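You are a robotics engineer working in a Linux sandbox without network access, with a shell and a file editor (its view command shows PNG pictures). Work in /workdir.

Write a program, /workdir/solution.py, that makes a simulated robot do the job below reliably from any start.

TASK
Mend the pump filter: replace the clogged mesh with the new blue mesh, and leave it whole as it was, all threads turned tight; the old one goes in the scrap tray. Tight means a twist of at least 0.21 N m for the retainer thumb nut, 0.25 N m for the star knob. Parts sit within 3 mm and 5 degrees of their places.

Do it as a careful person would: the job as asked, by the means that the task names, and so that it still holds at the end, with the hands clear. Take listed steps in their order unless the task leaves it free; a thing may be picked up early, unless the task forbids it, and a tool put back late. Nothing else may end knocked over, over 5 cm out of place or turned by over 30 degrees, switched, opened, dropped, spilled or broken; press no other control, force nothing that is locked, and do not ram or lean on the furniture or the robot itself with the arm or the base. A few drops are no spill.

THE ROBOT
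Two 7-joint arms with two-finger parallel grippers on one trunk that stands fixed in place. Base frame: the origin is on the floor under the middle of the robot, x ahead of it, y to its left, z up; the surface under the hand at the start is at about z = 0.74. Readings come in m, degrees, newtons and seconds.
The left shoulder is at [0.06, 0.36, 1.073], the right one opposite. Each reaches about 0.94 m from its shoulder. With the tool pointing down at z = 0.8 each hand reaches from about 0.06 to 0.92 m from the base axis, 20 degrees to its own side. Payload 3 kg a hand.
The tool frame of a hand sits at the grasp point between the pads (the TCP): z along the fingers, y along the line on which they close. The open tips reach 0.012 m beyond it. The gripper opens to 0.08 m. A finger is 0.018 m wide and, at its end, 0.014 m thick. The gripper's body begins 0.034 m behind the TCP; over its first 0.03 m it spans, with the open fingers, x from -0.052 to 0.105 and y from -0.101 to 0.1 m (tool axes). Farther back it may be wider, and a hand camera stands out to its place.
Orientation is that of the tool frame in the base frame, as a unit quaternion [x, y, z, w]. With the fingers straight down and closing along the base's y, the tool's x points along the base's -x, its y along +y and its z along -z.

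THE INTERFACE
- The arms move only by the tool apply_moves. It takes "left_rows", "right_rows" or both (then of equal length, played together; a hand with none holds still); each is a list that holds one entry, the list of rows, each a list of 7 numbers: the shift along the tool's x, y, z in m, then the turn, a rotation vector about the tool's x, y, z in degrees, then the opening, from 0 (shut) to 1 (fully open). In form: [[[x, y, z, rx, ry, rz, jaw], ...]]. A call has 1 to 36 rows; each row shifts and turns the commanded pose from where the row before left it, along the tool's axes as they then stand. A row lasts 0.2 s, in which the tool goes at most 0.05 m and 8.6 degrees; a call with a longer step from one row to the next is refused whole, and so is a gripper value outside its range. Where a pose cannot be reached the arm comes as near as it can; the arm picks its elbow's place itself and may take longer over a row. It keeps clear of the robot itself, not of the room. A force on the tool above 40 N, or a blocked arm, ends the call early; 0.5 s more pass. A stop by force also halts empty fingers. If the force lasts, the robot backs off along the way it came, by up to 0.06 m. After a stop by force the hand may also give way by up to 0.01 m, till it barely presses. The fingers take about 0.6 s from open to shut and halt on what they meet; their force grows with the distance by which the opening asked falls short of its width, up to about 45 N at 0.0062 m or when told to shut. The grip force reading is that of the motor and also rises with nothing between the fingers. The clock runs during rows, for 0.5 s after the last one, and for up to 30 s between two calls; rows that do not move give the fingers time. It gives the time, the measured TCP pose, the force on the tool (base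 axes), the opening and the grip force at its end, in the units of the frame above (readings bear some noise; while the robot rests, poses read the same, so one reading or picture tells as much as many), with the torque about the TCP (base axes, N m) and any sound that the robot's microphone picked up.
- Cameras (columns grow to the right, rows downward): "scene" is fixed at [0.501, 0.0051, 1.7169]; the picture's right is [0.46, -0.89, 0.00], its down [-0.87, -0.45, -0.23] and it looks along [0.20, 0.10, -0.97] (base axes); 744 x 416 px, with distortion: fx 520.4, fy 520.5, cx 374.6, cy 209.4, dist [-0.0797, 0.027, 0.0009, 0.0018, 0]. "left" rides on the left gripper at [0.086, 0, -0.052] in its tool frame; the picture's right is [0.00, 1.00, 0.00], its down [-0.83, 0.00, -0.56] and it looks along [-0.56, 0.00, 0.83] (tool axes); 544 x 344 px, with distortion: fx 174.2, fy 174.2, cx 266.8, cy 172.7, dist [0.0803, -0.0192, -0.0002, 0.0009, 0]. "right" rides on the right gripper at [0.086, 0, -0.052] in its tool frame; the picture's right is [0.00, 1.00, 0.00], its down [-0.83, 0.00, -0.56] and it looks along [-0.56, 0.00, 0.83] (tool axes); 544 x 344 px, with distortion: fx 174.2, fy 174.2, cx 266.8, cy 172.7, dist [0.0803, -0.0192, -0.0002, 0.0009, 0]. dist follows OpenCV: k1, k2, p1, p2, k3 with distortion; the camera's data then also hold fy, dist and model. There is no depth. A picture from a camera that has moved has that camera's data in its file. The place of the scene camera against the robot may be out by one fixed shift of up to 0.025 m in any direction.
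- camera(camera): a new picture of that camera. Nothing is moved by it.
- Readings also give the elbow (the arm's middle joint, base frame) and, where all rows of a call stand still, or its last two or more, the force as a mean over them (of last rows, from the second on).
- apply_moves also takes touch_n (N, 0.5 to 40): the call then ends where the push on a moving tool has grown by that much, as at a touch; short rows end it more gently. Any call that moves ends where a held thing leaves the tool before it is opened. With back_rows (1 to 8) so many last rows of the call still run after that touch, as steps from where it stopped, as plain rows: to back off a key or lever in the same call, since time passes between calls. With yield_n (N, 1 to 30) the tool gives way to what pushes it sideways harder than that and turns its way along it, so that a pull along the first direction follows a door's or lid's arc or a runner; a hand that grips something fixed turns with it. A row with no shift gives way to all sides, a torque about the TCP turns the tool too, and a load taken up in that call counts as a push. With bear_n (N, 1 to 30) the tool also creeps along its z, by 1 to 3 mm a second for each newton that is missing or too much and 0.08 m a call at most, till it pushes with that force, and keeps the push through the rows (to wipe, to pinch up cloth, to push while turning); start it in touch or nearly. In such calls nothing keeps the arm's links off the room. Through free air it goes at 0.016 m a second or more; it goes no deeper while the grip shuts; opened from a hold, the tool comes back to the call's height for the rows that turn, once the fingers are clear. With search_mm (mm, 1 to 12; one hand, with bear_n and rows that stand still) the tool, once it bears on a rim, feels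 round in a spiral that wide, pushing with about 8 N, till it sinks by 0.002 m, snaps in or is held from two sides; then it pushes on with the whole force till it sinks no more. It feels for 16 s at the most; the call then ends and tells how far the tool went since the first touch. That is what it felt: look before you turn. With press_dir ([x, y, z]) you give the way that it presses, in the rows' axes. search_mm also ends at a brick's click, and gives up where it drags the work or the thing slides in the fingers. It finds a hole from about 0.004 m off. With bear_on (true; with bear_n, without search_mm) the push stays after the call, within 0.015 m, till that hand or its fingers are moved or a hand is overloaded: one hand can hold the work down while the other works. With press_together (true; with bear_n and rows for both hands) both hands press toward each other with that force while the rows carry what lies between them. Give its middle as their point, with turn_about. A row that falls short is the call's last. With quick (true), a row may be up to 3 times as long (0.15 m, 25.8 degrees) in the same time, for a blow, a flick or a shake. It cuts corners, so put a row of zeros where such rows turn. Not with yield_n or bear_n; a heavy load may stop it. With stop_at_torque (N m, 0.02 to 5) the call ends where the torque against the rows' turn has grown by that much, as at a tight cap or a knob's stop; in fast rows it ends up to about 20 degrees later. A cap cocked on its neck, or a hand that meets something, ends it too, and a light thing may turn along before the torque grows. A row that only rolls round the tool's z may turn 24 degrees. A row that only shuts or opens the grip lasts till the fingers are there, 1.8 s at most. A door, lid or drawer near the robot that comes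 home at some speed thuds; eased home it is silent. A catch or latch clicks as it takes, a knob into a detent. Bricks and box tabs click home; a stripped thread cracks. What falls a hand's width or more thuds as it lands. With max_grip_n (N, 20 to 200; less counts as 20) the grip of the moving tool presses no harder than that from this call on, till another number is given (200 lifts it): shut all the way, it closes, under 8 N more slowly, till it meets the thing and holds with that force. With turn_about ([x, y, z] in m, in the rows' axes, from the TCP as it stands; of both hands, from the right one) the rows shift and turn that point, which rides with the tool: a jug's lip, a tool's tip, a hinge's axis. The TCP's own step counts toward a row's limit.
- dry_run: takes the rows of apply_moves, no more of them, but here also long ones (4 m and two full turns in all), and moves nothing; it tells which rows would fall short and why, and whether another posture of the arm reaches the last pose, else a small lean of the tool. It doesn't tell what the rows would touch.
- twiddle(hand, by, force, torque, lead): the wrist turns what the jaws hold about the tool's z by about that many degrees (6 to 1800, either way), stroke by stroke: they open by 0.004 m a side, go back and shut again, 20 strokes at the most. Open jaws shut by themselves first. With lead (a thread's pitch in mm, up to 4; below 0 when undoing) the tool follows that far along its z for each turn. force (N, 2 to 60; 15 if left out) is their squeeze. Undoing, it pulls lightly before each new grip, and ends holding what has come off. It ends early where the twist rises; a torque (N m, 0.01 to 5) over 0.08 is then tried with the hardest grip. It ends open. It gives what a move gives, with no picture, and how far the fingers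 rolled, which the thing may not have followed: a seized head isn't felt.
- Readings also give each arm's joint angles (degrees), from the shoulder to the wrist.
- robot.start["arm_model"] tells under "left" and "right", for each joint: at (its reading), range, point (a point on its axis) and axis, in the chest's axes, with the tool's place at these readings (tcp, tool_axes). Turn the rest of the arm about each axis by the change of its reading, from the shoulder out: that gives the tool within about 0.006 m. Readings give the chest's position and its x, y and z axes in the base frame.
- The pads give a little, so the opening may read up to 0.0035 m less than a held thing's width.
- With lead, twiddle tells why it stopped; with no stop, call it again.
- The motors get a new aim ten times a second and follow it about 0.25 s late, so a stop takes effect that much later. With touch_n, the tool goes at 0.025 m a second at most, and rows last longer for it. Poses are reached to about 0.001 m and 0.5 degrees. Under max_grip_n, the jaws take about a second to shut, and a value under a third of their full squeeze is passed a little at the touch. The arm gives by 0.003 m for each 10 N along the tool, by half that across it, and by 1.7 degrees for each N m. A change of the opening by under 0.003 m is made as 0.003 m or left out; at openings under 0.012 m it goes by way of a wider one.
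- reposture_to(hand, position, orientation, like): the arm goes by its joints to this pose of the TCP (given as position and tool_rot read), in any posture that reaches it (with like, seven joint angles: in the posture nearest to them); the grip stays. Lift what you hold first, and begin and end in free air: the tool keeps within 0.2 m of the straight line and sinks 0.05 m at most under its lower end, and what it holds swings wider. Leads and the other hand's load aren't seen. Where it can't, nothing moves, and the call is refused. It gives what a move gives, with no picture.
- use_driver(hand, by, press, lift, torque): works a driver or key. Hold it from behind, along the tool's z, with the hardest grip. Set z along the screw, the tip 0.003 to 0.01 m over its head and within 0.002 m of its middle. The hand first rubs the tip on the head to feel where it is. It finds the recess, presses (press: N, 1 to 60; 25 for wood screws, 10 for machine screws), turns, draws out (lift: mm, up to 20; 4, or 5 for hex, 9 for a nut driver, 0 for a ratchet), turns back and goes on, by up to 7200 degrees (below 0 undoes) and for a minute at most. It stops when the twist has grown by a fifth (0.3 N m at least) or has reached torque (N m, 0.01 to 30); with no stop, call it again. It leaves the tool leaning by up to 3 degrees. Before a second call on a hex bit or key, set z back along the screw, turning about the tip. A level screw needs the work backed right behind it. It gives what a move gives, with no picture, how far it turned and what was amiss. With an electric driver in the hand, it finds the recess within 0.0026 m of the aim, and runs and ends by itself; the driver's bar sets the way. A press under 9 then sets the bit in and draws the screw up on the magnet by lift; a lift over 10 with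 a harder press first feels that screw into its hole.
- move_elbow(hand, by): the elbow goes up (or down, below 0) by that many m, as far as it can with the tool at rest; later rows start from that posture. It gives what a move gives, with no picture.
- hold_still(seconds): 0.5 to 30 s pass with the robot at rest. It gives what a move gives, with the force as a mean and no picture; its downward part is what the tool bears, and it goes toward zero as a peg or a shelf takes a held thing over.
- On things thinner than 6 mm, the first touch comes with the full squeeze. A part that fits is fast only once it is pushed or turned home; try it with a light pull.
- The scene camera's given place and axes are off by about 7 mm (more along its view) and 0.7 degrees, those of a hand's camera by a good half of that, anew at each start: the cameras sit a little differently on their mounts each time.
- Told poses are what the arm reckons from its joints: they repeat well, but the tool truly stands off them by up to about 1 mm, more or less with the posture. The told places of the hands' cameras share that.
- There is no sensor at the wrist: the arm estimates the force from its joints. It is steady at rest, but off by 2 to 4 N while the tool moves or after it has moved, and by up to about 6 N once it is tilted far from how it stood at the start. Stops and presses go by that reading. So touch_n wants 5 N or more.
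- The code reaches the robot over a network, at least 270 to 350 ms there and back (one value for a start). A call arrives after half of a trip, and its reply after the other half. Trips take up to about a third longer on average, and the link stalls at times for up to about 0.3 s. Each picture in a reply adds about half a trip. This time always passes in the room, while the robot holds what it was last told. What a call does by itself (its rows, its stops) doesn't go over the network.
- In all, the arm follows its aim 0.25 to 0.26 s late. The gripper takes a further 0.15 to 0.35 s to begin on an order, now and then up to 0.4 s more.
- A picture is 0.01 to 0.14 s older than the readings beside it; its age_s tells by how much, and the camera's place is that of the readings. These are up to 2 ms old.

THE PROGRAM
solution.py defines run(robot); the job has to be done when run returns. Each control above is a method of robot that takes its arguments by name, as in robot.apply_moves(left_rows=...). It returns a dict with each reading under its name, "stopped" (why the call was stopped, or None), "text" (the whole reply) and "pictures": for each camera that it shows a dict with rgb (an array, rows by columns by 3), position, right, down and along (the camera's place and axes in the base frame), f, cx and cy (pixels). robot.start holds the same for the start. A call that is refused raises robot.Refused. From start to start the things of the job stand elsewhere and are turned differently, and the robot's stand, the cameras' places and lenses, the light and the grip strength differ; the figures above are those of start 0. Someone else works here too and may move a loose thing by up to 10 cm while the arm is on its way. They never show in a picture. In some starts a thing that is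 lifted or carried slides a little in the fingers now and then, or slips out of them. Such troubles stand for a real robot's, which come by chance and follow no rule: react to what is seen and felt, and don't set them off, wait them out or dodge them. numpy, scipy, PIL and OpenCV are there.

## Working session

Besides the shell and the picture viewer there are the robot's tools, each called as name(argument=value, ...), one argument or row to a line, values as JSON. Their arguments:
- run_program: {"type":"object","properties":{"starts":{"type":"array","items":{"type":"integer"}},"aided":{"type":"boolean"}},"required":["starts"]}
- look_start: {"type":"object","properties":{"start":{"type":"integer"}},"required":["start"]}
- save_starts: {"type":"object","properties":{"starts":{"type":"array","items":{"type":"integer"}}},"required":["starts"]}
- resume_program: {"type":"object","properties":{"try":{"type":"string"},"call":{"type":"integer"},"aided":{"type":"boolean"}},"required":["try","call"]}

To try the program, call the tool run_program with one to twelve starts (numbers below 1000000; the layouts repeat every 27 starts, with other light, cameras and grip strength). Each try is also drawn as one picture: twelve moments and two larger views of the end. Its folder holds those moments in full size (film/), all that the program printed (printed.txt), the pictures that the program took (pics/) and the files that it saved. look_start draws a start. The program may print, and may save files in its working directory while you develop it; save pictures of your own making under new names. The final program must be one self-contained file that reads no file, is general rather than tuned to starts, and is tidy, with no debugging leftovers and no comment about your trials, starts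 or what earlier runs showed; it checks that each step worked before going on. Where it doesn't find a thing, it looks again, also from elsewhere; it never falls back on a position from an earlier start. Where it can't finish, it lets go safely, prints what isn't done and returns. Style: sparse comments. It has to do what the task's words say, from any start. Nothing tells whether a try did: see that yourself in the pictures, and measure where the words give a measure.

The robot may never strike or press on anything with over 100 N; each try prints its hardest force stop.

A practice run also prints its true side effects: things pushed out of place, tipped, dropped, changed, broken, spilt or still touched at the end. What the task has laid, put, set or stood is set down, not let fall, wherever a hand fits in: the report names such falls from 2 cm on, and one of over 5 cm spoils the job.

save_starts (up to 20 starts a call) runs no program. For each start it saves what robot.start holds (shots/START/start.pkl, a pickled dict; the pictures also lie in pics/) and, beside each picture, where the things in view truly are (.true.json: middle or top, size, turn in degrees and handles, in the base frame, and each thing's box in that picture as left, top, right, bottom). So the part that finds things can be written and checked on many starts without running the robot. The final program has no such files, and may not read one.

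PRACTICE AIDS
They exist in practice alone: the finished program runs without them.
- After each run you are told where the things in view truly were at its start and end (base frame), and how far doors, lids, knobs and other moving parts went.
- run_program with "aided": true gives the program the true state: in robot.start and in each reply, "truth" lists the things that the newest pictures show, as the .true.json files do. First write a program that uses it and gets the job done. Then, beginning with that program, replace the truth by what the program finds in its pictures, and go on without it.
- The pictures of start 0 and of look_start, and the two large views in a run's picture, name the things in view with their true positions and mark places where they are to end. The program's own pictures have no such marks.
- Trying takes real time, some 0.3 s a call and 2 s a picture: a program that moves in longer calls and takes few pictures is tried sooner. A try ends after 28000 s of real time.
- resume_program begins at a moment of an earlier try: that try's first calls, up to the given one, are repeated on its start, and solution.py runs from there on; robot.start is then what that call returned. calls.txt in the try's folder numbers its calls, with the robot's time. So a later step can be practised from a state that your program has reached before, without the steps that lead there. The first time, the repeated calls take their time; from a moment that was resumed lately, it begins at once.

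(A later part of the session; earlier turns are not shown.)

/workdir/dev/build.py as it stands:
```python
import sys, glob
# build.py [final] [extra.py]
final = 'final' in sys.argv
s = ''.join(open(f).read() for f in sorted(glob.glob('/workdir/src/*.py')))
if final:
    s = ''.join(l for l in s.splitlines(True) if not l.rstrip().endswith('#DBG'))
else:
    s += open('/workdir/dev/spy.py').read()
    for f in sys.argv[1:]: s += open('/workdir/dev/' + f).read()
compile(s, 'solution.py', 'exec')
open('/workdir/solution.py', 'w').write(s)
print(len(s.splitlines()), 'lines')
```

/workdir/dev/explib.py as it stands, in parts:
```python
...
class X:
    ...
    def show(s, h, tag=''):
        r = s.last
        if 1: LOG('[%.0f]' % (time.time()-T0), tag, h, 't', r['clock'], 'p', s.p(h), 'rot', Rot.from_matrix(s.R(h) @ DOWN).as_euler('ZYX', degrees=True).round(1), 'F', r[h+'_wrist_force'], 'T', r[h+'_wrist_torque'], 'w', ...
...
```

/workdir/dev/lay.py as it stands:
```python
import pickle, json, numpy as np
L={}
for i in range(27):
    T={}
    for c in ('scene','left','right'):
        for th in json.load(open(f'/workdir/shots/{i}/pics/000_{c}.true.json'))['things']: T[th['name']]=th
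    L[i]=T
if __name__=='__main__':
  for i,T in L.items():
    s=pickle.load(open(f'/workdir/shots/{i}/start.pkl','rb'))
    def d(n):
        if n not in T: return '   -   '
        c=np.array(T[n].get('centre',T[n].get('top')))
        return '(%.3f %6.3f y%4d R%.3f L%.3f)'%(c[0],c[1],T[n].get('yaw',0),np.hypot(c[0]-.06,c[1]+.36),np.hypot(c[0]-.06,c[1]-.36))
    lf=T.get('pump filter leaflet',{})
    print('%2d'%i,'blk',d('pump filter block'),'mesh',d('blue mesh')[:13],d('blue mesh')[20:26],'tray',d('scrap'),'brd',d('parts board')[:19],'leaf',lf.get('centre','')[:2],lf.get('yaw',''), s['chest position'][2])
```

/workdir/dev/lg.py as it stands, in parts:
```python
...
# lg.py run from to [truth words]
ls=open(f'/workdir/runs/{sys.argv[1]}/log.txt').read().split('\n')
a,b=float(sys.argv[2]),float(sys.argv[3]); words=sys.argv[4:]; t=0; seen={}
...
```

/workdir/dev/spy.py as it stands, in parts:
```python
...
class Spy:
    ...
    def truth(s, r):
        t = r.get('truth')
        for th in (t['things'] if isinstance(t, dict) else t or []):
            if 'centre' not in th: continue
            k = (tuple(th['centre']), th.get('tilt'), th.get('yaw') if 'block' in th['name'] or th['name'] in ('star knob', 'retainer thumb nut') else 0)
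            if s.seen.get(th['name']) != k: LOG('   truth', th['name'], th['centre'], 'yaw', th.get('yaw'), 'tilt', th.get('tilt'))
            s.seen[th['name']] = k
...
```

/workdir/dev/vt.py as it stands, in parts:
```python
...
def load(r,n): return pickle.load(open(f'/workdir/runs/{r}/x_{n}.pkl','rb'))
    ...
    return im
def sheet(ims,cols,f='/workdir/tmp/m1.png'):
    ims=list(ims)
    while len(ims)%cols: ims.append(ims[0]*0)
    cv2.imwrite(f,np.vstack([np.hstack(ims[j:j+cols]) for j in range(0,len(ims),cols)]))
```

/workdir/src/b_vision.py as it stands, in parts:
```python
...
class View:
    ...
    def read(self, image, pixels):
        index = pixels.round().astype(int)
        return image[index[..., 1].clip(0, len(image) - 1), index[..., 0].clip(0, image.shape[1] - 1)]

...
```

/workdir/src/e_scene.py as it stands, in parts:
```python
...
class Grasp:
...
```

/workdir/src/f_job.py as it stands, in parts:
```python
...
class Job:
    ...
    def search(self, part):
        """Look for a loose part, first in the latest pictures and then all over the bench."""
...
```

run_program(
  starts=[0,2,4,10],
  aided=true,
)

```text
start 0: the program ran to its end; ended at 616 s after 296 calls; force stops 0; side effects: none; picture: runs/008_start0/film.png
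truly, at the start (base frame, m): pump filter block middle [0.72, -0.054, 0.817], turned -112.0 degrees; blue mesh middle [0.751, -0.234, 0.777], turned 110.0 degrees; filter bowl middle [0.72, -0.054, 0.83], turned -112.0 degrees; star knob middle [0.72, -0.054, 0.889], turned -112.0 degrees; scrap top [0.616, 0.223, 0.744], turned -82.0 degrees; scrap tray middle [0.616, 0.223, 0.752], turned -82.0 degrees; parts board middle [0.698, -0.339, 0.75], turned -92.0 degrees; white work shorts middle [0.694, 0.521, 0.773], its own corners (two of the hem, then the upper outer ends) [[0.648, 0.531, 0.741], [0.657, 0.402, 0.741], [0.761, 0.403, 0.746], [0.787, 0.551, 0.742]], the middle of its top edge [0.714, 0.445, 0.741], 18% lying open
truly, at the end (base frame, m): pump filter block middle [0.717, -0.054, 0.817], turned -111.0 degrees; blue mesh middle [0.646, 0.111, 0.769], turned 139.0 degrees; mesh retainer middle [0.609, 0.003, 0.745], turned 48.0 degrees; filter bowl middle [0.791, -0.359, 0.797], turned -136.0 degrees; retainer thumb nut middle [0.592, -0.379, 0.755], turned -17.0 degrees; star knob middle [0.645, -0.322, 0.757], turned -21.0 degrees; clogged mesh middle [0.617, 0.23, 0.773], turned -89.0 degrees; scrap top [0.616, 0.223, 0.744], turned -82.0 degrees; white work shorts middle [0.694, 0.521, 0.773], its own corners (two of the hem, then the upper outer ends) [[0.648, 0.531, 0.741], [0.657, 0.402, 0.741], [0.761, 0.403, 0.746], [0.787, 0.551, 0.742]], the middle of its top edge [0.714, 0.445, 0.741], 18% lying open; scrap tray middle [0.616, 0.223, 0.752], turned -82.0 degrees; parts board middle [0.699, -0.339, 0.75], turned -92.0 degrees
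truly, parts that move: battery pack A latch turns from 0 (shut) to 60 (open) degrees: 0 at the start, 0 to 0 on the way, 0 at the end
blue mesh: the block is not where it was
blue mesh: the block is not where it was
blue mesh: the block is not where it was
blue mesh: the block is not where it was
blue mesh: the block is not where it was
blue mesh: the block is not where it was
Stopped: the blue mesh could not be brought to the stud. Not done: blue mesh to the stud, retainer to the stud, thumb nut to the stud, bowl to the stud, star knob to the stud

start 2: the program ran to its end; ended at 935 s after 476 calls; force stops 0; side effects: none; picture: runs/008_start2/film.png
truly, at the start (base frame, m): pump filter block middle [0.816, -0.168, 0.817], turned -110.0 degrees; blue mesh middle [0.841, -0.331, 0.777], turned 70.0 degrees; filter bowl middle [0.816, -0.168, 0.83], turned -110.0 degrees; star knob middle [0.816, -0.168, 0.889], turned -110.0 degrees; scrap top [0.831, 0.159, 0.744], turned -109.0 degrees; scrap tray middle [0.831, 0.159, 0.752], turned -109.0 degrees; white work shorts middle [0.744, 0.421, 0.773], its own corners (two of the hem, then the upper outer ends) [[0.698, 0.431, 0.741], [0.707, 0.302, 0.741], [0.812, 0.302, 0.746], [0.837, 0.451, 0.742]], the middle of its top edge [0.764, 0.345, 0.741], 18% lying open
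truly, at the end (base frame, m): pump filter block middle [0.813, -0.168, 0.817], turned -109.0 degrees; blue mesh middle [0.813, -0.167, 0.816], turned 91.0 degrees; filter bowl middle [0.813, -0.168, 0.83], turned -109.0 degrees; star knob middle [0.807, -0.367, 0.757], turned -16.0 degrees; clogged mesh middle [0.803, 0.137, 0.773], turned -90.0 degrees; scrap top [0.831, 0.159, 0.744], turned -109.0 degrees; white work shorts middle [0.744, 0.421, 0.773], its own corners (two of the hem, then the upper outer ends) [[0.698, 0.431, 0.741], [0.707, 0.302, 0.741], [0.812, 0.302, 0.746], [0.837, 0.451, 0.742]], the middle of its top edge [0.764, 0.345, 0.741], 18% lying open
truly, parts that move: battery pack A latch turns from 0 (shut) to 60 (open) degrees: 0 at the start, 0 to 0 on the way, 0 at the end
thumb nut: the thumb nut slipped out of the fingers
bowl: stopped in row 3 (right hand): it sank and bears again, or is held from two sides; the commanded pose is now the measured one
bowl: stopped in row 3 (right hand): it sank and bears again, or is held from two sides; the commanded pose is now the measured one
star knob: stopped in row 3 (right hand): it sank and bears again, or is held from two sides; the commanded pose is now the measured one
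star knob: the block is not where it was
star knob: the block is not where it was
star knob: the block is not where it was
star knob: the block is not where it was
star knob: the block is not where it was
Stopped: the star knob could not be brought to the stud. Not done: star knob to the stud

start 4: the program ran to its end; ended at 536 s after 265 calls; force stops 0; side effects: none; picture: runs/008_start4/film.png
truly, at the start (base frame, m): pump filter block middle [0.737, -0.12, 0.817], turned -63.0 degrees; blue mesh middle [0.803, -0.338, 0.777], turned -70.0 degrees; filter bowl middle [0.737, -0.12, 0.83], turned -63.0 degrees; star knob middle [0.737, -0.12, 0.889], turned -63.0 degrees; scrap top [0.76, 0.114, 0.744], turned -107.0 degrees; scrap tray middle [0.76, 0.114, 0.752], turned -107.0 degrees; parts board middle [0.78, -0.446, 0.75], turned -87.0 degrees
truly, at the end (base frame, m): pump filter block middle [0.737, -0.12, 0.817], turned -62.0 degrees; blue mesh middle [0.737, -0.12, 0.816], turned -53.0 degrees; mesh retainer middle [0.737, -0.119, 0.85], turned -93.0 degrees; filter bowl middle [0.724, -0.274, 0.789], turned -72.0 degrees; retainer thumb nut middle [0.777, -0.351, 0.755], turned 92.0 degrees; star knob middle [0.708, -0.428, 0.757], turned 54.0 degrees; clogged mesh middle [0.761, 0.116, 0.773], turned -47.0 degrees; scrap top [0.76, 0.114, 0.744], turned -107.0 degrees; white work shorts middle [0.744, 0.421, 0.773], its own corners (two of the hem, then the upper outer ends) [[0.698, 0.431, 0.741], [0.707, 0.302, 0.741], [0.812, 0.302, 0.746], [0.837, 0.451, 0.742]], the middle of its top edge [0.764, 0.345, 0.741], 18% lying open
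truly, parts that move: battery pack A latch turns from 0 (shut) to 60 (open) degrees: 0 at the start, 0 to 0 on the way, 0 at the end
thumb nut: the thumb nut slipped out of the fingers
thumb nut: no hand can move the thumb nut from where it is
thumb nut: no hand can move the thumb nut from where it is
thumb nut: no hand can move the thumb nut from where it is
thumb nut: no hand can move the thumb nut from where it is
thumb nut: no hand can move the thumb nut from where it is
Stopped: the thumb nut could not be brought to the stud. Not done: thumb nut to the stud, bowl to the stud, star knob to the stud

start 10: the program ran to its end; ended at 867 s after 388 calls; force stops 0; side effects: none; picture: runs/008_start10/film.png
truly, at the start (base frame, m): pump filter block middle [0.791, -0.027, 0.817], turned -49.0 degrees; blue mesh middle [0.695, -0.259, 0.777], turned 65.0 degrees; filter bowl middle [0.791, -0.027, 0.83], turned -49.0 degrees; star knob middle [0.791, -0.027, 0.889], turned -49.0 degrees; scrap top [0.811, 0.275, 0.744], turned -113.0 degrees; parts board middle [0.827, -0.294, 0.75], turned -98.0 degrees; scrap tray middle [0.811, 0.275, 0.752], turned -113.0 degrees
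truly, at the end (base frame, m): pump filter block middle [0.789, -0.03, 0.817], turned -51.0 degrees; filter bowl middle [0.788, -0.03, 0.83], turned -52.0 degrees; star knob middle [0.789, -0.03, 0.889], turned -118.0 degrees; clogged mesh middle [0.814, 0.279, 0.773], turned -28.0 degrees; scrap top [0.811, 0.275, 0.744], turned -113.0 degrees
thumb nut: no hand can move the thumb nut from where it is
thumb nut: no hand can move the thumb nut from where it is
The filter is mended.
```

```bash
cd /workdir
grep -v '^#' runs/008_start10/log.txt | grep -v '^   >>' | cut -c1-190 | grep -v -e 'truth parts' -e 'truth scrap' -e 'truth white' | head -150
```

```text
   truth pump filter block [0.791, -0.027, 0.817] yaw -49.0 tilt 0
   truth blue mesh [0.695, -0.259, 0.777] yaw 65.0 tilt 0
   truth filter bowl [0.791, -0.027, 0.83] yaw -49.0 tilt 0
   truth star knob [0.791, -0.027, 0.889] yaw -49.0 tilt 0
fixture block [ 0.788 -0.028] -48 0.51
fixture board [ 0.82  -0.296] 81 0.65
fixture tray [0.808 0.276] 66 0.74
   truth pump filter leaflet [1.119, -0.115, 0.873] yaw -85.0 tilt 0
mount right [0.967  3.1607 6.3372] [-0.276   0.1911  0.2343]
block [ 0.7897 -0.0258] -49.1 score 0.95 moved 2.8
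fixture board [ 0.828 -0.292] 81 0.65
search blue mesh [([0.688, -0.259, 0.769], 1, np.float64(0.85)), ([0.628, -0.276, 0.754], 0, np.float64(0.55)), ([1.112, -0.248, 0.754], 0, np.float64(0.51)), ([1.119, -0.298, 0.754], 0, np.
   truth rail thumb nut [0.685, -0.113, 0.467] yaw -90.0 tilt 0
   truth rail thumb nut [0.685, -0.053, 0.467] yaw -90.0 tilt 0
examine blue mesh [ 0.6933 -0.258   0.7769] [0. 0. 1.] score 0.81
   truth rail thumb nut [0.685, -0.113, 0.467] yaw -90.0 tilt 0
   truth rail thumb nut [0.685, -0.053, 0.467] yaw -90.0 tilt 0
examine blue mesh [ 0.6935 -0.258   0.7768] [0. 0. 1.] score 0.84
block [ 0.7896 -0.0258] -49.2 score 0.94 moved 0.2
on stud star knob -0.2 mm over seat [0.1943 0.0358] score 0.79
@ bring star knob bench [ 0.7896 -0.0258  0.8893]
@ plan right Grasp(lean=0, height=0.0052, inset=0, fits_stud=True) [ 0.7896 -0.0258  0.8945] [ 0.8243 -0.2003  0.7627] bench
unscrewed after 8
   truth pump filter block [0.79, -0.029, 0.817] yaw -50.0 tilt 0
   truth filter bowl [0.79, -0.029, 0.83] yaw -50.0 tilt 0
   truth star knob [0.79, -0.029, 0.902] yaw -168.0 tilt 0
in hand star knob [-0.6045  0.2472  1.1892] tilt 0.8 score 0.69
   truth star knob [0.826, -0.2, 0.787] yaw 9.0 tilt 0
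   truth rail thumb nut [0.685, -0.113, 0.467] yaw -90.0 tilt 0
   truth rail thumb nut [0.685, -0.053, 0.467] yaw -90.0 tilt 0
   truth rail thumb nut [0.685, 0.007, 0.467] yaw -90.0 tilt 0
   truth rail thumb nut [0.685, 0.067, 0.467] yaw -90.0 tilt 0
in hand star knob [-0.0634  0.5832  1.523 ] tilt 0.3 score 0.93
put down star knob height 0.2
   truth star knob [0.826, -0.2, 0.757] yaw 9.0 tilt 0
   truth rail thumb nut [0.685, -0.113, 0.467] yaw -90.0 tilt 0
   truth rail thumb nut [0.685, -0.053, 0.467] yaw -90.0 tilt 0
   truth rail thumb nut [0.685, 0.007, 0.467] yaw -90.0 tilt 0
examine star knob [ 0.8244 -0.1986  0.7575] [0. 0. 1.] score 0.89
@ bring star knob bench [ 0.8244 -0.1986  0.7575]
block [ 0.789 -0.028] -50.2 score 0.94 moved 2.3
on stud bowl -0.5 mm over seat [0.0418 0.3398] score 0.68
@ bring bowl bench [ 0.789 -0.028  0.83 ]
@ plan right Grasp(lean=-12, height=0.032, inset=0, fits_stud=True) [ 0.789 -0.028  0.862] [ 0.8018 -0.3425  0.8295] bench
   truth filter bowl [0.79, -0.029, 0.831] yaw -50.0 tilt 0
   truth rail thumb nut [0.685, -0.053, 0.467] yaw -90.0 tilt 0
   truth rail thumb nut [0.685, 0.007, 0.467] yaw -90.0 tilt 0
   truth rail thumb nut [0.685, -0.113, 0.467] yaw -90.0 tilt 0
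   truth rail thumb nut [0.685, 0.067, 0.467] yaw -90.0 tilt 0
   truth wiper bar [0.745, 0.15, 0.476] yaw -90.0 tilt 0
in hand bowl [-0.2071  0.9065  1.1048] tilt 0.4 score 0.85
   truth filter bowl [0.802, -0.343, 0.828] yaw 107.0 tilt 1
in hand bowl [-1.5997  0.6479  1.1887] tilt 0.5 score 0.93
put down bowl height -0.3
   truth filter bowl [0.802, -0.343, 0.797] yaw 107.0 tilt 0
examine bowl [ 0.801  -0.3414  0.7974] [-0.  0.  1.] score 0.79
@ bring bowl bench [ 0.801  -0.3414  0.7974]
   truth mesh retainer [0.79, -0.029, 0.85] yaw -50.0 tilt 0
   truth retainer thumb nut [0.79, -0.029, 0.862] yaw -50.0 tilt 0
   truth clogged mesh [0.79, -0.029, 0.816] yaw -50.0 tilt 0
block [ 0.7891 -0.028 ] -50.3 score 0.97 moved 0.1
on stud thumb nut -0.2 mm over seat [0.1465 0.0439] score 0.72
@ bring thumb nut bench [ 0.7891 -0.028   0.8618]
@ plan right Grasp(lean=0, height=0.0075, inset=0, fits_stud=True) [ 0.7891 -0.028   0.8693] [ 0.8336 -0.2564  0.7625] bench
unscrewed after 8
   truth pump filter block [0.79, -0.03, 0.817] yaw -50.0 tilt 0
   truth mesh retainer [0.79, -0.03, 0.85] yaw -50.0 tilt 0
   truth retainer thumb nut [0.789, -0.029, 0.876] yaw 179.0 tilt 0
   truth clogged mesh [0.79, -0.03, 0.816] yaw -50.0 tilt 0
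   truth rail thumb nut [0.685, -0.053, 0.467] yaw -90.0 tilt 0
   truth rail thumb nut [0.685, 0.007, 0.467] yaw -90.0 tilt 0
   truth rail thumb nut [0.685, -0.113, 0.467] yaw -90.0 tilt 0
   truth rail thumb nut [0.685, 0.067, 0.467] yaw -90.0 tilt 0
in hand thumb nut [0.0333 0.2156 0.9041] tilt 0.5 score 0.64
   truth retainer thumb nut [0.834, -0.256, 0.785] yaw 68.0 tilt 0
   truth rail thumb nut [0.685, -0.113, 0.467] yaw -90.0 tilt 0
   truth rail thumb nut [0.685, -0.053, 0.467] yaw -90.0 tilt 0
   truth rail thumb nut [0.685, 0.007, 0.467] yaw -90.0 tilt 0
in hand thumb nut [-0.318   0.2566  1.0611] tilt 0.8 score 0.86
put down thumb nut height 0.2
   truth retainer thumb nut [0.834, -0.256, 0.755] yaw 68.0 tilt 0
   truth rail thumb nut [0.685, -0.113, 0.467] yaw -90.0 tilt 0
   truth rail thumb nut [0.685, -0.053, 0.467] yaw -90.0 tilt 0
examine thumb nut [ 0.833  -0.2551  0.755 ] [0. 0. 1.] score 0.80
@ bring thumb nut bench [ 0.833  -0.2551  0.755 ]
block [ 0.7887 -0.0287] -50.6 score 0.95 moved 0.8
on stud retainer -0.2 mm over seat [-0.2133 -0.1314] score 0.62
@ bring retainer bench [ 0.7887 -0.0287  0.8498]
@ plan right Grasp(lean=0, height=0.0108, inset=0, fits_stud=True) [ 0.7887 -0.0287  0.8606] [ 0.7289 -0.1123  0.7558] bench
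   truth mesh retainer [0.789, -0.03, 0.85] yaw -50.0 tilt 0
   truth rail thumb nut [0.685, 0.007, 0.467] yaw -90.0 tilt 0
   truth rail thumb nut [0.685, -0.113, 0.467] yaw -90.0 tilt 0
   truth rail thumb nut [0.685, 0.067, 0.467] yaw -90.0 tilt 0
in hand retainer [-0.2227  0.2084  1.3779] tilt 0.4 score 0.60
   truth mesh retainer [0.73, -0.112, 0.775] yaw 156.0 tilt 0
   truth rail thumb nut [0.685, -0.113, 0.467] yaw -90.0 tilt 0
   truth rail thumb nut [0.685, -0.053, 0.467] yaw -90.0 tilt 0
   truth rail thumb nut [0.685, 0.007, 0.467] yaw -90.0 tilt 0
   truth rail thumb nut [0.685, 0.067, 0.467] yaw -90.0 tilt 0
in hand retainer [-0.5259  0.3875  0.7199] tilt 0.1 score 0.83
put down retainer height -1.2
   truth mesh retainer [0.731, -0.113, 0.745] yaw 156.0 tilt 0
   truth rail thumb nut [0.685, -0.113, 0.467] yaw -90.0 tilt 0
   truth rail thumb nut [0.685, -0.053, 0.467] yaw -90.0 tilt 0
   truth rail thumb nut [0.685, 0.007, 0.467] yaw -90.0 tilt 0
   truth rail thumb nut [0.685, 0.067, 0.467] yaw -90.0 tilt 0
examine retainer [ 0.7292 -0.1117  0.745 ] [0. 0. 1.] score 0.90
@ bring retainer bench [ 0.7292 -0.1117  0.745 ]
block [ 0.7886 -0.0283] -50.5 score 0.95 moved 0.4
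on stud clogged mesh -0.6 mm over seat [0.1745 0.0444] score 0.77
@ bring clogged mesh tray [ 0.7886 -0.0283  0.8154]
   truth folded work shorts [0.795, 0.363, 0.642] yaw -91.0 tilt 0
   truth idler roller [0.745, 0.198, 0.474] yaw -90.0 tilt 90
   truth idler roller [0.745, 0.244, 0.474] yaw -90.0 tilt 90
   truth press roller [0.745, 0.292, 0.476] yaw -90.0 tilt 90
   truth ribbed paste roller [0.745, 0.35, 0.488] yaw -90.0 tilt 90
fixture tray [0.812 0.28 ] 69 0.86
block [ 0.7886 -0.0283] -50.5 score 0.95 moved 0.1
on stud clogged mesh -0.9 mm over seat [0.1708 0.1104] score 0.79
@ plan left Grasp(lean=42, height=0.018, inset=0.003, fits_stud=True) [ 0.7868 -0.0273  0.8356] [0.81   0.2802 0.7932] tray
   truth clogged mesh [0.79, -0.029, 0.816] yaw -50.0 tilt 0
   truth rail thumb nut [0.685, -0.053, 0.467] yaw -90.0 tilt 0
   truth rail thumb nut [0.685, 0.007, 0.467] yaw -90.0 tilt 0
   truth rail thumb nut [0.685, -0.113, 0.467] yaw -90.0 tilt 0
   truth rail thumb nut [0.685, 0.067, 0.467] yaw -90.0 tilt 0
in hand clogged mesh [-0.0808  0.1534 -0.9727] tilt 0.5 score 0.33
   truth clogged mesh [0.814, 0.279, 0.804] yaw -28.0 tilt 0
   truth idler roller [0.745, 0.198, 0.474] yaw -90.0 tilt 90
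in hand clogged mesh [-0.2485  0.1778 -6.8675] tilt 0.6 score 0.48
put down clogged mesh height -0.1
   truth clogged mesh [0.814, 0.279, 0.773] yaw -28.0 tilt 0
   truth idler roller [0.745, 0.244, 0.474] yaw -90.0 tilt 90
examine clogged mesh [0.8132 0.2799 0.7729] [ 0. -0.  1.] score 0.70
@ bring clogged mesh tray [0.8132 0.2799 0.7729]
   truth rail thumb nut [0.685, -0.113, 0.467] yaw -90.0 tilt 0
   truth rail thumb nut [0.685, -0.053, 0.467] yaw -90.0 tilt 0
examine blue mesh [ 0.6934 -0.2577  0.7768] [0. 0. 1.] score 0.87
   truth rail thumb nut [0.685, -0.113, 0.467] yaw -90.0 tilt 0
   truth rail thumb nut [0.685, -0.053, 0.467] yaw -90.0 tilt 0
examine blue mesh [ 0.6933 -0.2578  0.7769] [0. 0. 1.] score 0.85
@ bring blue mesh stud [ 0.6933 -0.2578  0.7769]
@ plan right Grasp(lean=0, height=0.022, inset=0.0, fits_stud=False) [ 0.6933 -0.2578  0.7989] [ 0.727  -0.2395  0.799 ] bench
   truth blue mesh [0.694, -0.259, 0.777] yaw 65.0 tilt 1
   truth rail thumb nut [0.685, -0.113, 0.467] yaw -90.0 tilt 0
   truth rail thumb nut [0.685, -0.053, 0.467] yaw -90.0 tilt 0
   truth rail thumb nut [0.685, 0.007, 0.467] yaw -90.0 tilt 0
in hand blue mesh [-0.2362  0.2862  0.5314] tilt 0.2 score 0.74
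   truth blue mesh [0.727, -0.24, 0.807] yaw 51.0 tilt 1
   truth rail thumb nut [0.685, -0.113, 0.467] yaw -90.0 tilt 0
   truth rail thumb nut [0.685, -0.053, 0.467] yaw -90.0 tilt 0
```

```bash
cd /workdir; cat > dev/v.py <<'E'
import sys,re
# v.py RUN from to [all] : log lines between call numbers;  v.py RUN find WORD
ls=open(f'/workdir/runs/{sys.argv[1]}/log.txt').read().split('\n')
KEEP=('filter block','mesh','filter bowl','star knob','retainer')
n=0
for l in ls:
    m=re.match(r'#(\d+)',l)
    if m: n=int(m.group(1))
    if l.startswith('   truth') and not any(k in l for k in KEEP): continue
    l=l.replace('np.float64','').replace('Grasp(lean=','G(').replace('height=','').replace('inset=','').replace('fits_stud=','')
    if sys.argv[2]=='find':
        if re.search(sys.argv[3],l): print(n,l[:170])
    elif int(sys.argv[2])<=n<=int(sys.argv[3]):
        if len(sys.argv)>4:
            l=re.sub(r' \[\d+\] t',' t',l); l=re.sub(r' STOP .*',' STOP',l); print(l[:185].replace(', ',' '))
        elif not m and not l.startswith('   >>'): print(n,l[:150])
E
sed -i "s/            if 'centre' not in th: continue/            if 'centre' not in th or th['centre'][2] < 0.7 and 'mesh' not in th['name'] and 'retainer' not in th['name'] and 'knob' not in th['name'] and 'bowl' not in th['name']: continue/" dev/spy.py
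python3 dev/v.py 008_start10 find 'put on|hover|after|stroke|twiddle|on stud|MISH|in hand' | tail -n +20
```

```text
204 in hand blue mesh [-0.3829 -0.1005  1.225 ] tilt 0.2 score 0.79
216 in hand blue mesh [0.0473 0.4094 0.7274] tilt 1.0 score 0.69
220 in hand blue mesh [ 0.0884  0.3715 -0.5493] tilt 0.7 score 0.72
220 hover block [ 0.0942 -0.2899] score 1.00
224 put on stud blue mesh height 0.1
229 on stud blue mesh -0.3 mm over seat [-0.4231  0.7211] score 0.75
238 in hand retainer [-0.3984  0.5562  0.0608] tilt 0.1 score 0.87
241 in hand retainer [0.1132 0.3481 0.8193] tilt 0.9 score 0.81
241 hover block [-0.0064 -0.0632] score 0.91
245 put on stud retainer height 0.5
250 on stud retainer -0.2 mm over seat [ 0.0135 -0.3326] score 0.63
254 @ MISHAP thumb nut no hand can move the thumb nut from where it is
261 @ MISHAP thumb nut no hand can move the thumb nut from where it is
272 in hand thumb nut [-0.3495 -0.0376  0.2797] tilt 0.1 score 0.78
276 in hand thumb nut [-0.2606  0.2165  0.7583] tilt 1.4 score 0.71
276 hover block [ 0.2625 -0.5056] score 0.83
281 put on stud thumb nut height 7.6
282 stroke 0 height over seat 6.3 False
286 stroke 1 height over seat 5.2 False
291 stroke 2 height over seat 4.8 False
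294 stroke 3 height over seat 3.2 False
297 stroke 4 height over seat 2.5 False
301 stroke 5 height over seat 1.8 False
306 #306 [1287] t 669.4 twiddle r by=900 force=25 torque=0.36 lead=1.25 p [0.7878, -0.0286, 0.8697] tilt 0.4 F [-0.2, -0.7, -0.1] Tz -0.05 w 0.0425 g 0.2 q [6, 71, 64] STOP t
306    >> strokes: 4
306 twiddle the twist at the wrist rose to the torque asked for height over seat 0.2
311 on stud thumb nut -0.5 mm over seat [0.1886 0.0415] score 0.86
320 in hand bowl [-1.3009  0.6581  0.8949] tilt 0.2 score 0.96
324 in hand bowl [-0.2389  0.8744  1.0775] tilt 0.1 score 0.92
324 hover block [-0.1366  0.1635] score 0.98
329 put on stud bowl height -0.7
334 on stud bowl -0.3 mm over seat [0.0173 1.054 ] score 0.76
344 in hand star knob [-0.4968  0.3153  0.3388] tilt 0.0 score 0.77
348 in hand star knob [-0.6132  0.1767  0.2679] tilt 0.3 score 0.63
348 hover block [-0.2254 -0.0118] score 0.94
353 put on stud star knob height 6.2
354 stroke 0 height over seat 5.3 False
357 stroke 1 height over seat 4.6 False
364 stroke 2 height over seat 3.2 False
369 stroke 3 height over seat 3.6 False
372 stroke 4 height over seat 1.6 False
376 stroke 5 height over seat 1.1 False
380 #380 [1647] t 852.2 twiddle r by=900 force=25 torque=0.4 lead=1.0 p [0.788, -0.03, 0.8944] tilt 0.2 F [0.5, -1.2, -0.4] Tz -0.19 w 0.0614 g 0.1 q [-9, 74, -50] STOP the t
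380    >> strokes: 4
380 twiddle the twist at the wrist rose to the torque asked for height over seat -0.3
385 on stud star knob -0.3 mm over seat [ 0.2026 -0.0386] score 0.88
```

```bash
cd /workdir; for s in 0 2 4; do echo == $s; python3 dev/v.py 008_start$s find 'put on|hover|after search|twiddle height|MISH' | cut -c1-110; done
```

```text
== 0
201 hover block [2.5648 0.3418] score 0.97
201 @ MISHAP blue mesh the block is not where it was
217 hover block [2.443  0.5939] score 0.99
217 @ MISHAP blue mesh the block is not where it was
235 hover block [2.6618 0.0978] score 0.96
235 @ MISHAP blue mesh the block is not where it was
254 hover block [2.4401 0.3364] score 0.94
254 @ MISHAP blue mesh the block is not where it was
270 hover block [2.251 0.426] score 0.97
270 @ MISHAP blue mesh the block is not where it was
288 hover block [2.3455 0.4273] score 0.98
288 @ MISHAP blue mesh the block is not where it was
== 2
204 hover block [-0.2223  1.2064] score 1.00
208 put on stud blue mesh height -1.0
226 hover block [-0.3833  0.159 ] score 0.92
231 put on stud retainer height 0.4
246 @ MISHAP thumb nut the thumb nut slipped out of the fingers
258 hover block [0.02   0.3399] score 0.95
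263 put on stud thumb nut height 7.2
310 hover block [-0.7162 -0.0232] score 0.95
315 put on stud bowl height 19.8
316 @ MISHAP bowl stopped in row 3 (right hand): it sank and bears again, or is held from two sides; the comma
334 hover block [-0.1468  0.2169] score 0.93
337 put on stud bowl height 21.1
338 @ MISHAP bowl stopped in row 3 (right hand): it sank and bears again, or is held from two sides; the comma
355 hover block [-0.1468 -0.0858] score 0.95
358 put on stud bowl height -0.4
373 hover block [-0.0093  0.3353] score 0.94
378 put on stud star knob height 13.1
379 @ MISHAP star knob stopped in row 3 (right hand): it sank and bears again, or is held from two sides; the 
396 hover block [-2.5017  0.358 ] score 0.94
396 @ MISHAP star knob the block is not where it was
414 hover block [-2.1892  0.4904] score 0.94
414 @ MISHAP star knob the block is not where it was
432 hover block [-2.3659  0.3799] score 0.92
432 @ MISHAP star knob the block is not where it was
450 hover block [-2.2381  0.6049] score 0.93
450 @ MISHAP star knob the block is not where it was
468 hover block [-2.2653  0.5779] score 0.90
468 @ MISHAP star knob the block is not where it was
== 4
188 hover block [1.0781 0.6367] score 1.00
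192 put on stud blue mesh height -0.4
211 hover block [-0.0966 -0.3575] score 0.95
215 put on stud retainer height 0.4
231 @ MISHAP thumb nut the thumb nut slipped out of the fingers
244 @ MISHAP thumb nut no hand can move the thumb nut from where it is
249 @ MISHAP thumb nut no hand can move the thumb nut from where it is
254 @ MISHAP thumb nut no hand can move the thumb nut from where it is
259 @ MISHAP thumb nut no hand can move the thumb nut from where it is
263 @ MISHAP thumb nut no hand can move the thumb nut from where it is
```

```bash
cd /workdir; python3 dev/v.py 008_start2 233 250 a | grep -v picture; echo; python3 dev/v.py 008_start4 218 245 a | grep -v -e picture | cut -c1-160; python3 dev/v.py 008_start10 251 268 | cut -c1-120; grep -h -m2 'in hand' runs/008_start*/log.txt | head -0
```

```text
#233 t 454.3 4 rows r  p [0.8153 -0.1668 0.9442] tilt 0.3 F [0.5 1.2 0.2] Tz 0.07 w 0.0526 g 0.0 q [-30 75 -174] 
   truth blue mesh [0.816 -0.167 0.816] yaw 91.0 tilt 0
   truth mesh retainer [0.816 -0.167 0.85] yaw -59.0 tilt 0
#235 t 456.6 5 rows r  p [0.8149 -0.1669 0.9446] tilt 0.3 F [-0.7 1.5 0.1] Tz 0.15 w 0.0526 g 0.1 q [-18 73 -88] 
block [ 0.8148 -0.1669] 71.1 score 0.93 moved 0.0
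on stud retainer 0.4 mm over seat [0.1599 0.5119] score 0.65
@ bring retainer stud [ 0.8148 -0.1669  0.8504]
#237 t 460.1 10 rows r  p [0.6802 -0.4204 0.8226] tilt 0.0 F [-0.6 2.5 0.6] Tz 0.07 w 0.0526 g 0.0 q [-16 37 -84] 
examine thumb nut [ 0.6796 -0.4189  0.7549] [0. 0. 1.] score 0.74
#239 t 462.6 6 rows r  p [0.6799 -0.4194 0.8223] tilt 0.2 F [0.0 0.4 -0.3] Tz 0.07 w 0.0526 g 0.0 q [-1 36 -5] 
examine thumb nut [ 0.6798 -0.4193  0.7552] [0. 0. 1.] score 0.83
@ bring thumb nut stud [ 0.6798 -0.4193  0.7552]
@ plan right G(0 0.0075 0 True) [ 0.6798 -0.4193  0.7627] [ 0.8148 -0.1669  0.8695] stud
#241 t 465.1 5 rows r  p [0.6798 -0.4194 0.7857] tilt 0.5 F [0.4 2.1 -2.0] Tz 0.09 w 0.0476 g 0.1 q [-5 33 -27] 
#242 t 466.1 1 rows r  p [0.68 -0.4192 0.7864] tilt 0.3 F [0.6 1.9 -2.0] Tz 0.11 w 0.0476 g 0.0 q [-5 32 -27] 
#243 t 467.9 5 rows r touch_n=8 p [0.6801 -0.4198 0.7632] tilt 0.3 F [1.0 1.4 -0.3] Tz -0.04 w 0.0476 g 0.1 q [-6 30 -27] 
#244 t 470.0 1 rows r max_grip_n=35 p [0.6803 -0.4198 0.7633] tilt 0.3 F [0.3 1.7 -1.2] Tz -0.08 w 0.0269 g 35.7 q [-5 31 -26] 
   truth retainer thumb nut [0.68 -0.42 0.755] yaw -38.0 tilt 0
in hand thumb nut [-0.1544  0.4593 -1.7876] tilt 0.7 score 0.78
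#246 t 472.0 25 rows r  p [0.6803 -0.4196 0.7823] tilt 0.1 F [0.2 0.3 -0.7] Tz -0.09 w 0.0 g 27.1 q [-13 33 -57] STOP
   >> stopped in row 4 (right hand): the held thing left the tool; the commanded pose is now the measured one
@ MISHAP thumb nut the thumb nut slipped out of the fingers
#247 t 473.4 1 rows r  p [0.6801 -0.4198 0.7821] tilt 0.1 F [0.2 0.8 -0.9] Tz -0.1 w 0.0199 g 0.0 q [-13 33 -57] 
search thumb nut [([0.68 -0.419 0.755] 1 (0.84)) ([0.527 -0.49 0.754] 0 (0.7)) ([0.527 -0.49 0.754] 0 (0.69)) ([0.528 -0.491 0.754] 0 (0.67))]
#248 t 476.5 3 rows r  p [0.6792 -0.419 0.8217] tilt 0.1 F [-0.8 1.0 0.5] Tz -0.03 w 0.0199 g 0.0 q [-12 36 -57] 
   truth retainer thumb nut [0.68 -0.42 0.755] yaw -39.0 tilt 0
examine thumb nut [ 0.6789 -0.4189  0.755 ] [0. 0. 1.] score 0.90
#250 t 479.7 6 rows r  p [0.6783 -0.419 0.8222] tilt 0.3 F [0.8 2.5 0.1] Tz -0.06 w 0.0199 g 0.0 q [-28 39 -138] 

   truth blue mesh [0.737 -0.12 0.816] yaw -53.0 tilt 0
   truth mesh retainer [0.737 -0.119 0.85] yaw -93.0 tilt 0
#219 t 450.4 5 rows r  p [0.7356 -0.1195 0.9437] tilt 0.4 F [-1.0 0.3 2.0] Tz -0.14 w 0.0521 g 0.1 q [-18 61 -85] 
block [ 0.7366 -0.12  ] -62.8 score 0.93 moved 0.1
on stud retainer 0.2 mm over seat [-0.5368  0.9088] score 0.68
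@ bring retainer stud [ 0.7366 -0.12    0.8502]
#221 t 454.3 11 rows r  p [0.7615 -0.4611 0.8214] tilt 0.1 F [-0.5 -1.0 0.7] Tz -0.25 w 0.0521 g 0.0 q [-14 48 -88] 
examine thumb nut [ 0.762  -0.4605  0.7549] [0. 0. 1.] score 0.60
#223 t 457.1 6 rows r  p [0.7606 -0.4602 0.8215] tilt 0.1 F [1.4 -1.9 -0.8] Tz -0.18 w 0.0521 g 0.0 q [-30 51 -169] 
examine thumb nut [ 0.762  -0.4609  0.755 ] [0. 0. 1.] score 0.67
@ bring thumb nut stud [ 0.762  -0.4609  0.755 ]
@ plan right G(0 0.0075 0 True) [ 0.762  -0.4609  0.7625] [ 0.7366 -0.12    0.8695] stud
#225 t 459.4 3 rows r  p [0.7604 -0.4604 0.7854] tilt 0.2 F [0.5 -1.8 1.7] Tz -0.09 w 0.0471 g 0.0 q [-30 48 -164] 
#226 t 460.5 1 rows r  p [0.7629 -0.4609 0.7853] tilt 0.2 F [-0.1 -1.0 0.6] Tz -0.16 w 0.0471 g 0.0 q [-30 48 -164] 
#227 t 461.6 1 rows r  p [0.761 -0.461 0.7863] tilt 0.3 F [1.1 0.7 0.3] Tz -0.14 w 0.0471 g 0.1 q [-30 48 -164] 
#228 t 463.6 5 rows r touch_n=8 p [0.7613 -0.4612 0.7637] tilt 0.3 F [-1.3 -0.2 2.4] Tz -0.05 w 0.0471 g 0.1 q [-30 46 -164] 
#229 t 465.5 1 rows r max_grip_n=35 p [0.7615 -0.4611 0.7633] tilt 0.3 F [-1.7 -2.6 2.1] Tz -0.14 w 0.0268 g 31.7 q [-30 46 -164] 
   truth retainer thumb nut [0.763 -0.461 0.756] yaw 66.0 tilt 0
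in hand thumb nut [ 0.3516  0.2344 -0.9214] tilt 0.3 score 0.88
#231 t 469.2 17 rows r  p [0.7447 -0.2465 0.8734] tilt 0.4 F [-0.5 -1.1 2.1] Tz -0.09 w 0.0057 g 0.1 q [-32 54 -175] STOP
   >> stopped in row 11 (right hand): the held thing left the tool; the commanded pose is now the measured one
@ MISHAP thumb nut the thumb nut slipped out of the fingers
#232 t 470.4 1 rows r  p [0.7446 -0.2463 0.8732] tilt 0.5 F [-0.3 -0.4 2.3] Tz -0.05 w 0.026 g 0.0 q [-32 54 -175] 
search thumb nut [([0.556 0.139 0.754] 0 (0.64)) ([0.495 -0.242 0.754] 0 (0.63)) ([0.498 -0.24 0.754] 0 (0.58)) ([0.559 0.142 0.754] 0 (0.57))]
#233 t 476.9 16 rows r  p [0.5553 0.1389 0.8206] tilt 0.1 F [1.8 -1.3 1.9] Tz -0.18 w 0.026 g 0.0 q [-44 55 -177] 
   truth filter bowl [0.724 -0.274 0.789] yaw -72.0 tilt 0
examine thumb nut [0.5545 0.1344 0.7536] [0.5754 0.8178 0.    ] score 0.10
#235 t 480.7 10 rows r  p [0.4957 -0.2434 0.8207] tilt 0.2 F [-0.4 1.2 0.2] Tz -0.08 w 0.026 g 0.0 q [-37 25 -173] 
examine thumb nut [ 0.501  -0.247   0.7536] [0.8191 0.5737 0.    ] score 0.11
#237 t 483.9 9 rows r  p [0.7363 -0.2402 0.9699] tilt 0.4 F [-0.4 0.0 1.3] Tz -0.08 w 0.026 g 0.1 q [-24 62 -141] 
   truth retainer thumb nut [0.777 -0.351 0.755] yaw 92.0 tilt 0
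#239 t 486.3 5 rows r  p [0.7368 -0.2405 0.9699] tilt 0.4 F [-1.7 -0.7 0.8] Tz -0.12 w 0.026 g 0.1 q [-13 59 -57] 
search thumb nut [([0.42 -0.35 0.754] 0 (0.59)) ([0.708 0.112 0.758] 0 (0.53)) ([0.78 0.03 0.747] 1 (0.52)) ([0.709 0.114 0.758] 0 (0.49))]
#241 t 491.7 11 rows r  p [0.4203 -0.3512 0.82] tilt 0.3 F [-1.8 -2.1 1.9] Tz -0.01 w 0.026 g 0.0 q [-7 13 -61] 
examine thumb nut [ 0.4441 -0.3375  0.747 ] [0. 0. 1.] score 0.56
#243 t 495.4 9 rows r  p [0.4443 -0.3378 0.8133] tilt 0.2 F [0.4 -1.6 2.6] Tz -0.04 w 0.026 g 0.1 q [-21 15 -140] 
examine thumb nut [ 0.444  -0.3426  0.7538] [-0.7601 -0.6498  0.    ] score 0.55
@ bring thumb nut stud [ 0.444  -0.3426  0.7538]
@ MISHAP thumb nut no hand can move the thumb nut from where it is
#245 t 499.2 1 rows r  p [0.4442 -0.3381 0.8132] tilt 0.2 F [0.6 -1.7 2.6] Tz -0.03 w 0.046 g 0.0 q [-21 15 -140] 
252 examine thumb nut [ 0.8243 -0.2216  0.755 ] [0. 0. 1.] score 0.59
254 examine thumb nut [ 0.8242 -0.2536  0.7616] [0.9983 0.0579 0.    ] score 0.48
254 @ bring thumb nut stud [ 0.8242 -0.2536  0.7616]
254 @ MISHAP thumb nut no hand can move the thumb nut from where it is
259 examine thumb nut [ 0.8256 -0.2576  0.7616] [0.9867 0.1626 0.    ] score 0.68
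261 examine thumb nut [ 0.8256 -0.2574  0.7616] [0.9818 0.1898 0.    ] score 0.63
261 @ bring thumb nut stud [ 0.8256 -0.2574  0.7616]
261 @ MISHAP thumb nut no hand can move the thumb nut from where it is
265 examine thumb nut [ 0.8331 -0.2549  0.755 ] [0. 0. 1.] score 0.72
267 examine thumb nut [ 0.8329 -0.255   0.7549] [0. 0. 1.] score 0.85
267 @ bring thumb nut stud [ 0.8329 -0.255   0.7549]
267 @ plan right G(0, 0.0075, 0, True) [ 0.8329 -0.255   0.7624] [ 0.7884 -0.0285  0.8695] stud
```

```bash
cd /workdir; python3 dev/v.py 008_start2 304 318 a | grep -v picture | cut -c1-200; python3 dev/v.py 008_start2 361 397 a | grep -v picture | cut -c1-150 | grep -v ' rows r  p'
```

```text
#304 t 633.3 9 rows r touch_n=8 p [0.8774 -0.4739 0.8285] tilt 12.2 F [-0.2 0.9 -0.1] Tz 0.15 w 0.0725 g 0.1 q [5 48 -2] 
#305 t 635.1 1 rows r max_grip_n=45 p [0.8774 -0.4742 0.8285] tilt 12.0 F [-0.4 0.6 -0.7] Tz 0.12 w 0.0519 g 34.6 q [5 48 -2] 
   truth filter bowl [0.879 -0.474 0.798] yaw -131.0 tilt 0
in hand bowl [1.351  0.3407 0.5287] tilt 0.2 score 0.83
#307 t 639.8 17 rows r  p [0.8135 -0.1679 0.9946] tilt 11.8 F [-0.8 0.5 -2.4] Tz -0.04 w 0.0519 g 35.2 q [-1 54 0] 
#308 t 640.9 1 rows r  p [0.8144 -0.1673 0.995] tilt 12.3 F [-0.9 0.6 -2.6] Tz -0.06 w 0.0519 g 34.9 q [-1 53 0] 
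#309 t 641.9 1 rows r  p [0.8147 -0.1674 0.9961] tilt 11.9 F [0.1 0.9 -3.0] Tz -0.07 w 0.0519 g 35.4 q [-2 54 1] 
   truth filter bowl [0.816 -0.167 0.965] yaw -109.0 tilt 1
in hand bowl [1.2428 1.0609 0.072 ] tilt 0.3 score 0.80
hover block [-0.7162 -0.0232] score 0.95
#311 t 644.0 4 rows r touch_n=7 p [0.8151 -0.1669 0.981] tilt 11.9 F [0.4 0.1 -2.4] Tz -0.05 w 0.0519 g 34.6 q [-2 52 1] 
#312 t 645.0 1 rows r  p [0.8141 -0.1674 0.9805] tilt 11.8 F [0.3 0.1 -2.0] Tz 0.0 w 0.0519 g 34.7 q [-1 52 0] 
#313 t 646.0 1 rows r  p [0.8156 -0.1679 0.981] tilt 12.3 F [-0.2 -0.1 -2.0] Tz -0.02 w 0.0519 g 35.0 q [-1 52 1] 
#314 t 651.3 28 rows r touch_n=6.5 p [0.8169 -0.1678 0.8823] tilt 12.2 F [1.2 1.3 -0.5] Tz 0.06 w 0.0519 g 34.3 q [-2 42 1] STOP
#315 t 652.6 8 rows r touch_n=6.5 p [0.8165 -0.1678 0.8823] tilt 12.2 F [1.8 2.0 -1.1] Tz 0.02 w 0.0519 g 35.0 q [-2 42 1] STOP
put on stud bowl height 19.8
#316 t 657.5 3 rows r bear_n=8 search_mm=4 p [0.8144 -0.1683 0.8615] tilt 12.3 F [1.2 1.1 0.0] Tz 0.02 w 0.0519 g 34.8 q [-2 40 1] STOP
   >> the right tool went since the first touch: [-0.0022 -0.0006 -0.0211]
   >> stopped in row 3 (right hand): it sank and bears again or is held from two sides; the commanded pose is now the measured one
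@ MISHAP bowl stopped in row 3 (right hand): it sank and bears again or is held from two sides; the commanded pose is now the measured one
#317 t 663.0 23 rows r  p [0.8778 -0.4745 0.8594] tilt 12.1 F [0.9 2.3 -4.2] Tz -0.05 w 0.0519 g 35.3 q [4 50 -2] 
   truth filter bowl [0.879 -0.474 0.828] yaw -132.0 tilt 0
in hand bowl [ 1.3386  0.5909 -0.0823] tilt 0.1 score 0.82
   truth filter bowl [0.816 -0.168 0.831] yaw -110.0 tilt 0
block [ 0.8147 -0.1673] 70.9 score 0.97 moved 0.1
on stud bowl -0.1 mm over seat [ 0.599  -0.0387] score 0.57
@ bring bowl stud [ 0.8147 -0.1673  0.8304]
examine star knob [ 0.7518 -0.4195  0.7574] [0. 0. 1.] score 0.91
examine star knob [ 0.7517 -0.4195  0.7574] [0. 0. 1.] score 0.92
@ bring star knob stud [ 0.7517 -0.4195  0.7574]
@ plan right G(0 0.0052 0 True) [ 0.7517 -0.4195  0.7626] [ 0.8147 -0.1673  0.8947] stud
#369 t 755.8 6 rows r touch_n=8 p [0.7518 -0.4195 0.7623] tilt 0.2 F [0.0 1.5 0.2] Tz 0.21 w 0.0608 g 0.1 q [-29 44 -164] 
#370 t 757.4 1 rows r max_grip_n=35 p [0.7518 -0.4195 0.7622] tilt 0.3 F [0.2 1.7 0.2] Tz 0.18 w 0.041 g 35.4 q [-29 44 -164] 
   truth star knob [0.753 -0.42 0.758] yaw 78.0 tilt 0
in hand star knob [-0.0545  0.1582  0.2191] tilt 0.6 score 0.76
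   truth star knob [0.816 -0.167 0.911] yaw 117.0 tilt 0
in hand star knob [-0.0637  0.1551 -0.512 ] tilt 0.5 score 0.87
hover block [-0.0093  0.3353] score 0.94
#374 t 763.4 1 rows r touch_n=7 p [0.8148 -0.1678 0.9134] tilt 0.1 F [0.3 1.6 -0.8] Tz 0.04 w 0.041 g 35.2 q [-31 72 -188] 
#377 t 766.9 9 rows r touch_n=6.5 p [0.8143 -0.167 0.9077] tilt 0.2 F [0.5 -0.6 1.6] Tz -0.07 w 0.041 g 35.1 q [-31 71 -188] STOP
#378 t 768.3 8 rows r touch_n=6.5 p [0.8148 -0.167 0.9078] tilt 0.1 F [1.1 -0.1 1.2] Tz -0.04 w 0.041 g 34.7 q [-31 71 -188] STOP
put on stud star knob height 13.1
#379 t 771.3 3 rows r bear_n=8 search_mm=4 p [0.8143 -0.1682 0.9004] tilt 0.5 F [1.3 1.1 0.8] Tz 0.06 w 0.041 g 35.0 q [-31 69 -188] STOP
   >> the right tool went since the first touch: [-0.0004 -0.0009 -0.0075]
   >> stopped in row 3 (right hand): it sank and bears again or is held from two sides; the commanded pose is now the measured one
@ MISHAP star knob stopped in row 3 (right hand): it sank and bears again or is held from two sides; the commanded pose is now the measured one
   truth pump filter block [0.813 -0.168 0.817] yaw -109.0 tilt 0
   truth blue mesh [0.813 -0.167 0.816] yaw 91.0 tilt 0
   truth filter bowl [0.813 -0.168 0.83] yaw -109.0 tilt 0
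   truth star knob [0.807 -0.366 0.788] yaw 82.0 tilt 0
in hand star knob [-0.2665  0.5185 -1.421 ] tilt 0.6 score 0.85
#382 t 778.8 11 rows r touch_n=6.5 p [0.8062 -0.3658 0.7626] tilt 0.1 F [-1.3 3.2 0.6] Tz 0.11 w 0.0402 g 35.1 q [-28 52 -167] STOP
put down star knob height -0.1
   truth star knob [0.808 -0.366 0.757] yaw 77.0 tilt 0
examine star knob [ 0.8063 -0.3651  0.7574] [0. 0. 1.] score 0.95
examine star knob [ 0.8064 -0.3652  0.7573] [0. 0. 1.] score 0.88
@ bring star knob stud [ 0.8064 -0.3652  0.7573]
@ plan right G(0 0.0052 0 True) [ 0.8064 -0.3652  0.7625] [ 0.8147 -0.1673  0.8947] stud
#391 t 790.9 6 rows r touch_n=8 p [0.8063 -0.3661 0.7628] tilt 0.3 F [0.6 0.6 -0.5] Tz 0.04 w 0.0612 g 0.0 q [-18 50 -112] 
#392 t 792.8 1 rows r max_grip_n=35 p [0.8063 -0.366 0.763] tilt 0.3 F [0.6 0.4 -0.5] Tz 0.01 w 0.0402 g 35.3 q [-18 50 -112] 
   truth star knob [0.807 -0.366 0.758] yaw 77.0 tilt 0
in hand star knob [-0.1908 -0.0615 -0.3304] tilt 0.6 score 0.78
   truth star knob [0.815 -0.167 0.911] yaw 172.0 tilt 0
in hand star knob [-0.3468  0.1665 -0.9369] tilt 0.7 score 0.83
hover block [-2.5017  0.358 ] score 0.94
@ MISHAP star knob the block is not where it was
```

```bash
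cd /workdir; cat > dev/show.py <<'E'
# show.py scale cols run:call ...   (crop with @x,y,w,h)
import sys,pickle,cv2,numpy as np
sc,cols=float(sys.argv[1]),int(sys.argv[2]); ims=[]
for a in sys.argv[3:]:
    a,_,crop=a.partition('@'); r,n=a.split(':'); im=pickle.load(open('/workdir/runs/%s/x_%03d.pkl'%(r,int(n)),'rb'))['rgb'][:,:,::-1]
    if crop: x,y,w,h=map(int,crop.split(',')); im=im[y:y+h,x:x+w]
    im=cv2.resize(im,None,fx=sc,fy=sc,interpolation=cv2.INTER_CUBIC); cv2.putText(im,a,(3,14),0,.5,(255,0,255),1); ims.append(im)
while len(ims)%cols: ims.append(ims[0]*0)
cv2.imwrite('/workdir/tmp/m1.png',np.vstack([np.hstack(ims[j:j+cols]) for j in range(0,len(ims),cols)]))
E
python3 dev/show.py 1.3 2 008_start10:252 008_start10:254 008_start4:222 008_start4:238; python3 dev/v.py 008_start0 198 201 | cut -c1-120;  python3 dev/v.py 008_start0 214 217 | cut -c1-120; python3 dev/v.py 008_start0 find 'mount|^block' | head -4
```

```text
201    truth blue mesh [0.717, -0.055, 0.942] yaw 125.0 tilt 0
201 in hand blue mesh [ 0.2086  0.1456 -5.9685] tilt 0.9 score 0.73
201 hover block [2.5648 0.3418] score 0.97
201 @ MISHAP blue mesh the block is not where it was
217    truth blue mesh [0.717, -0.054, 0.943] yaw 125.0 tilt 0
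217 in hand blue mesh [ 0.4891  0.0611 -5.7755] tilt 0.8 score 0.65
217 hover block [2.443  0.5939] score 0.99
217 @ MISHAP blue mesh the block is not where it was
9 mount right [ 1.2629 -0.1336 -3.479 ] [ 1.1545  0.0523 -0.0563]
9 block [ 0.7186 -0.0547] 68.3 score 0.92 moved 5.5
19 block [ 0.7186 -0.0548] 68.3 score 0.96 moved 0.1
74 block [ 0.7176 -0.0557] 68.6 score 0.95 moved 1.3
```

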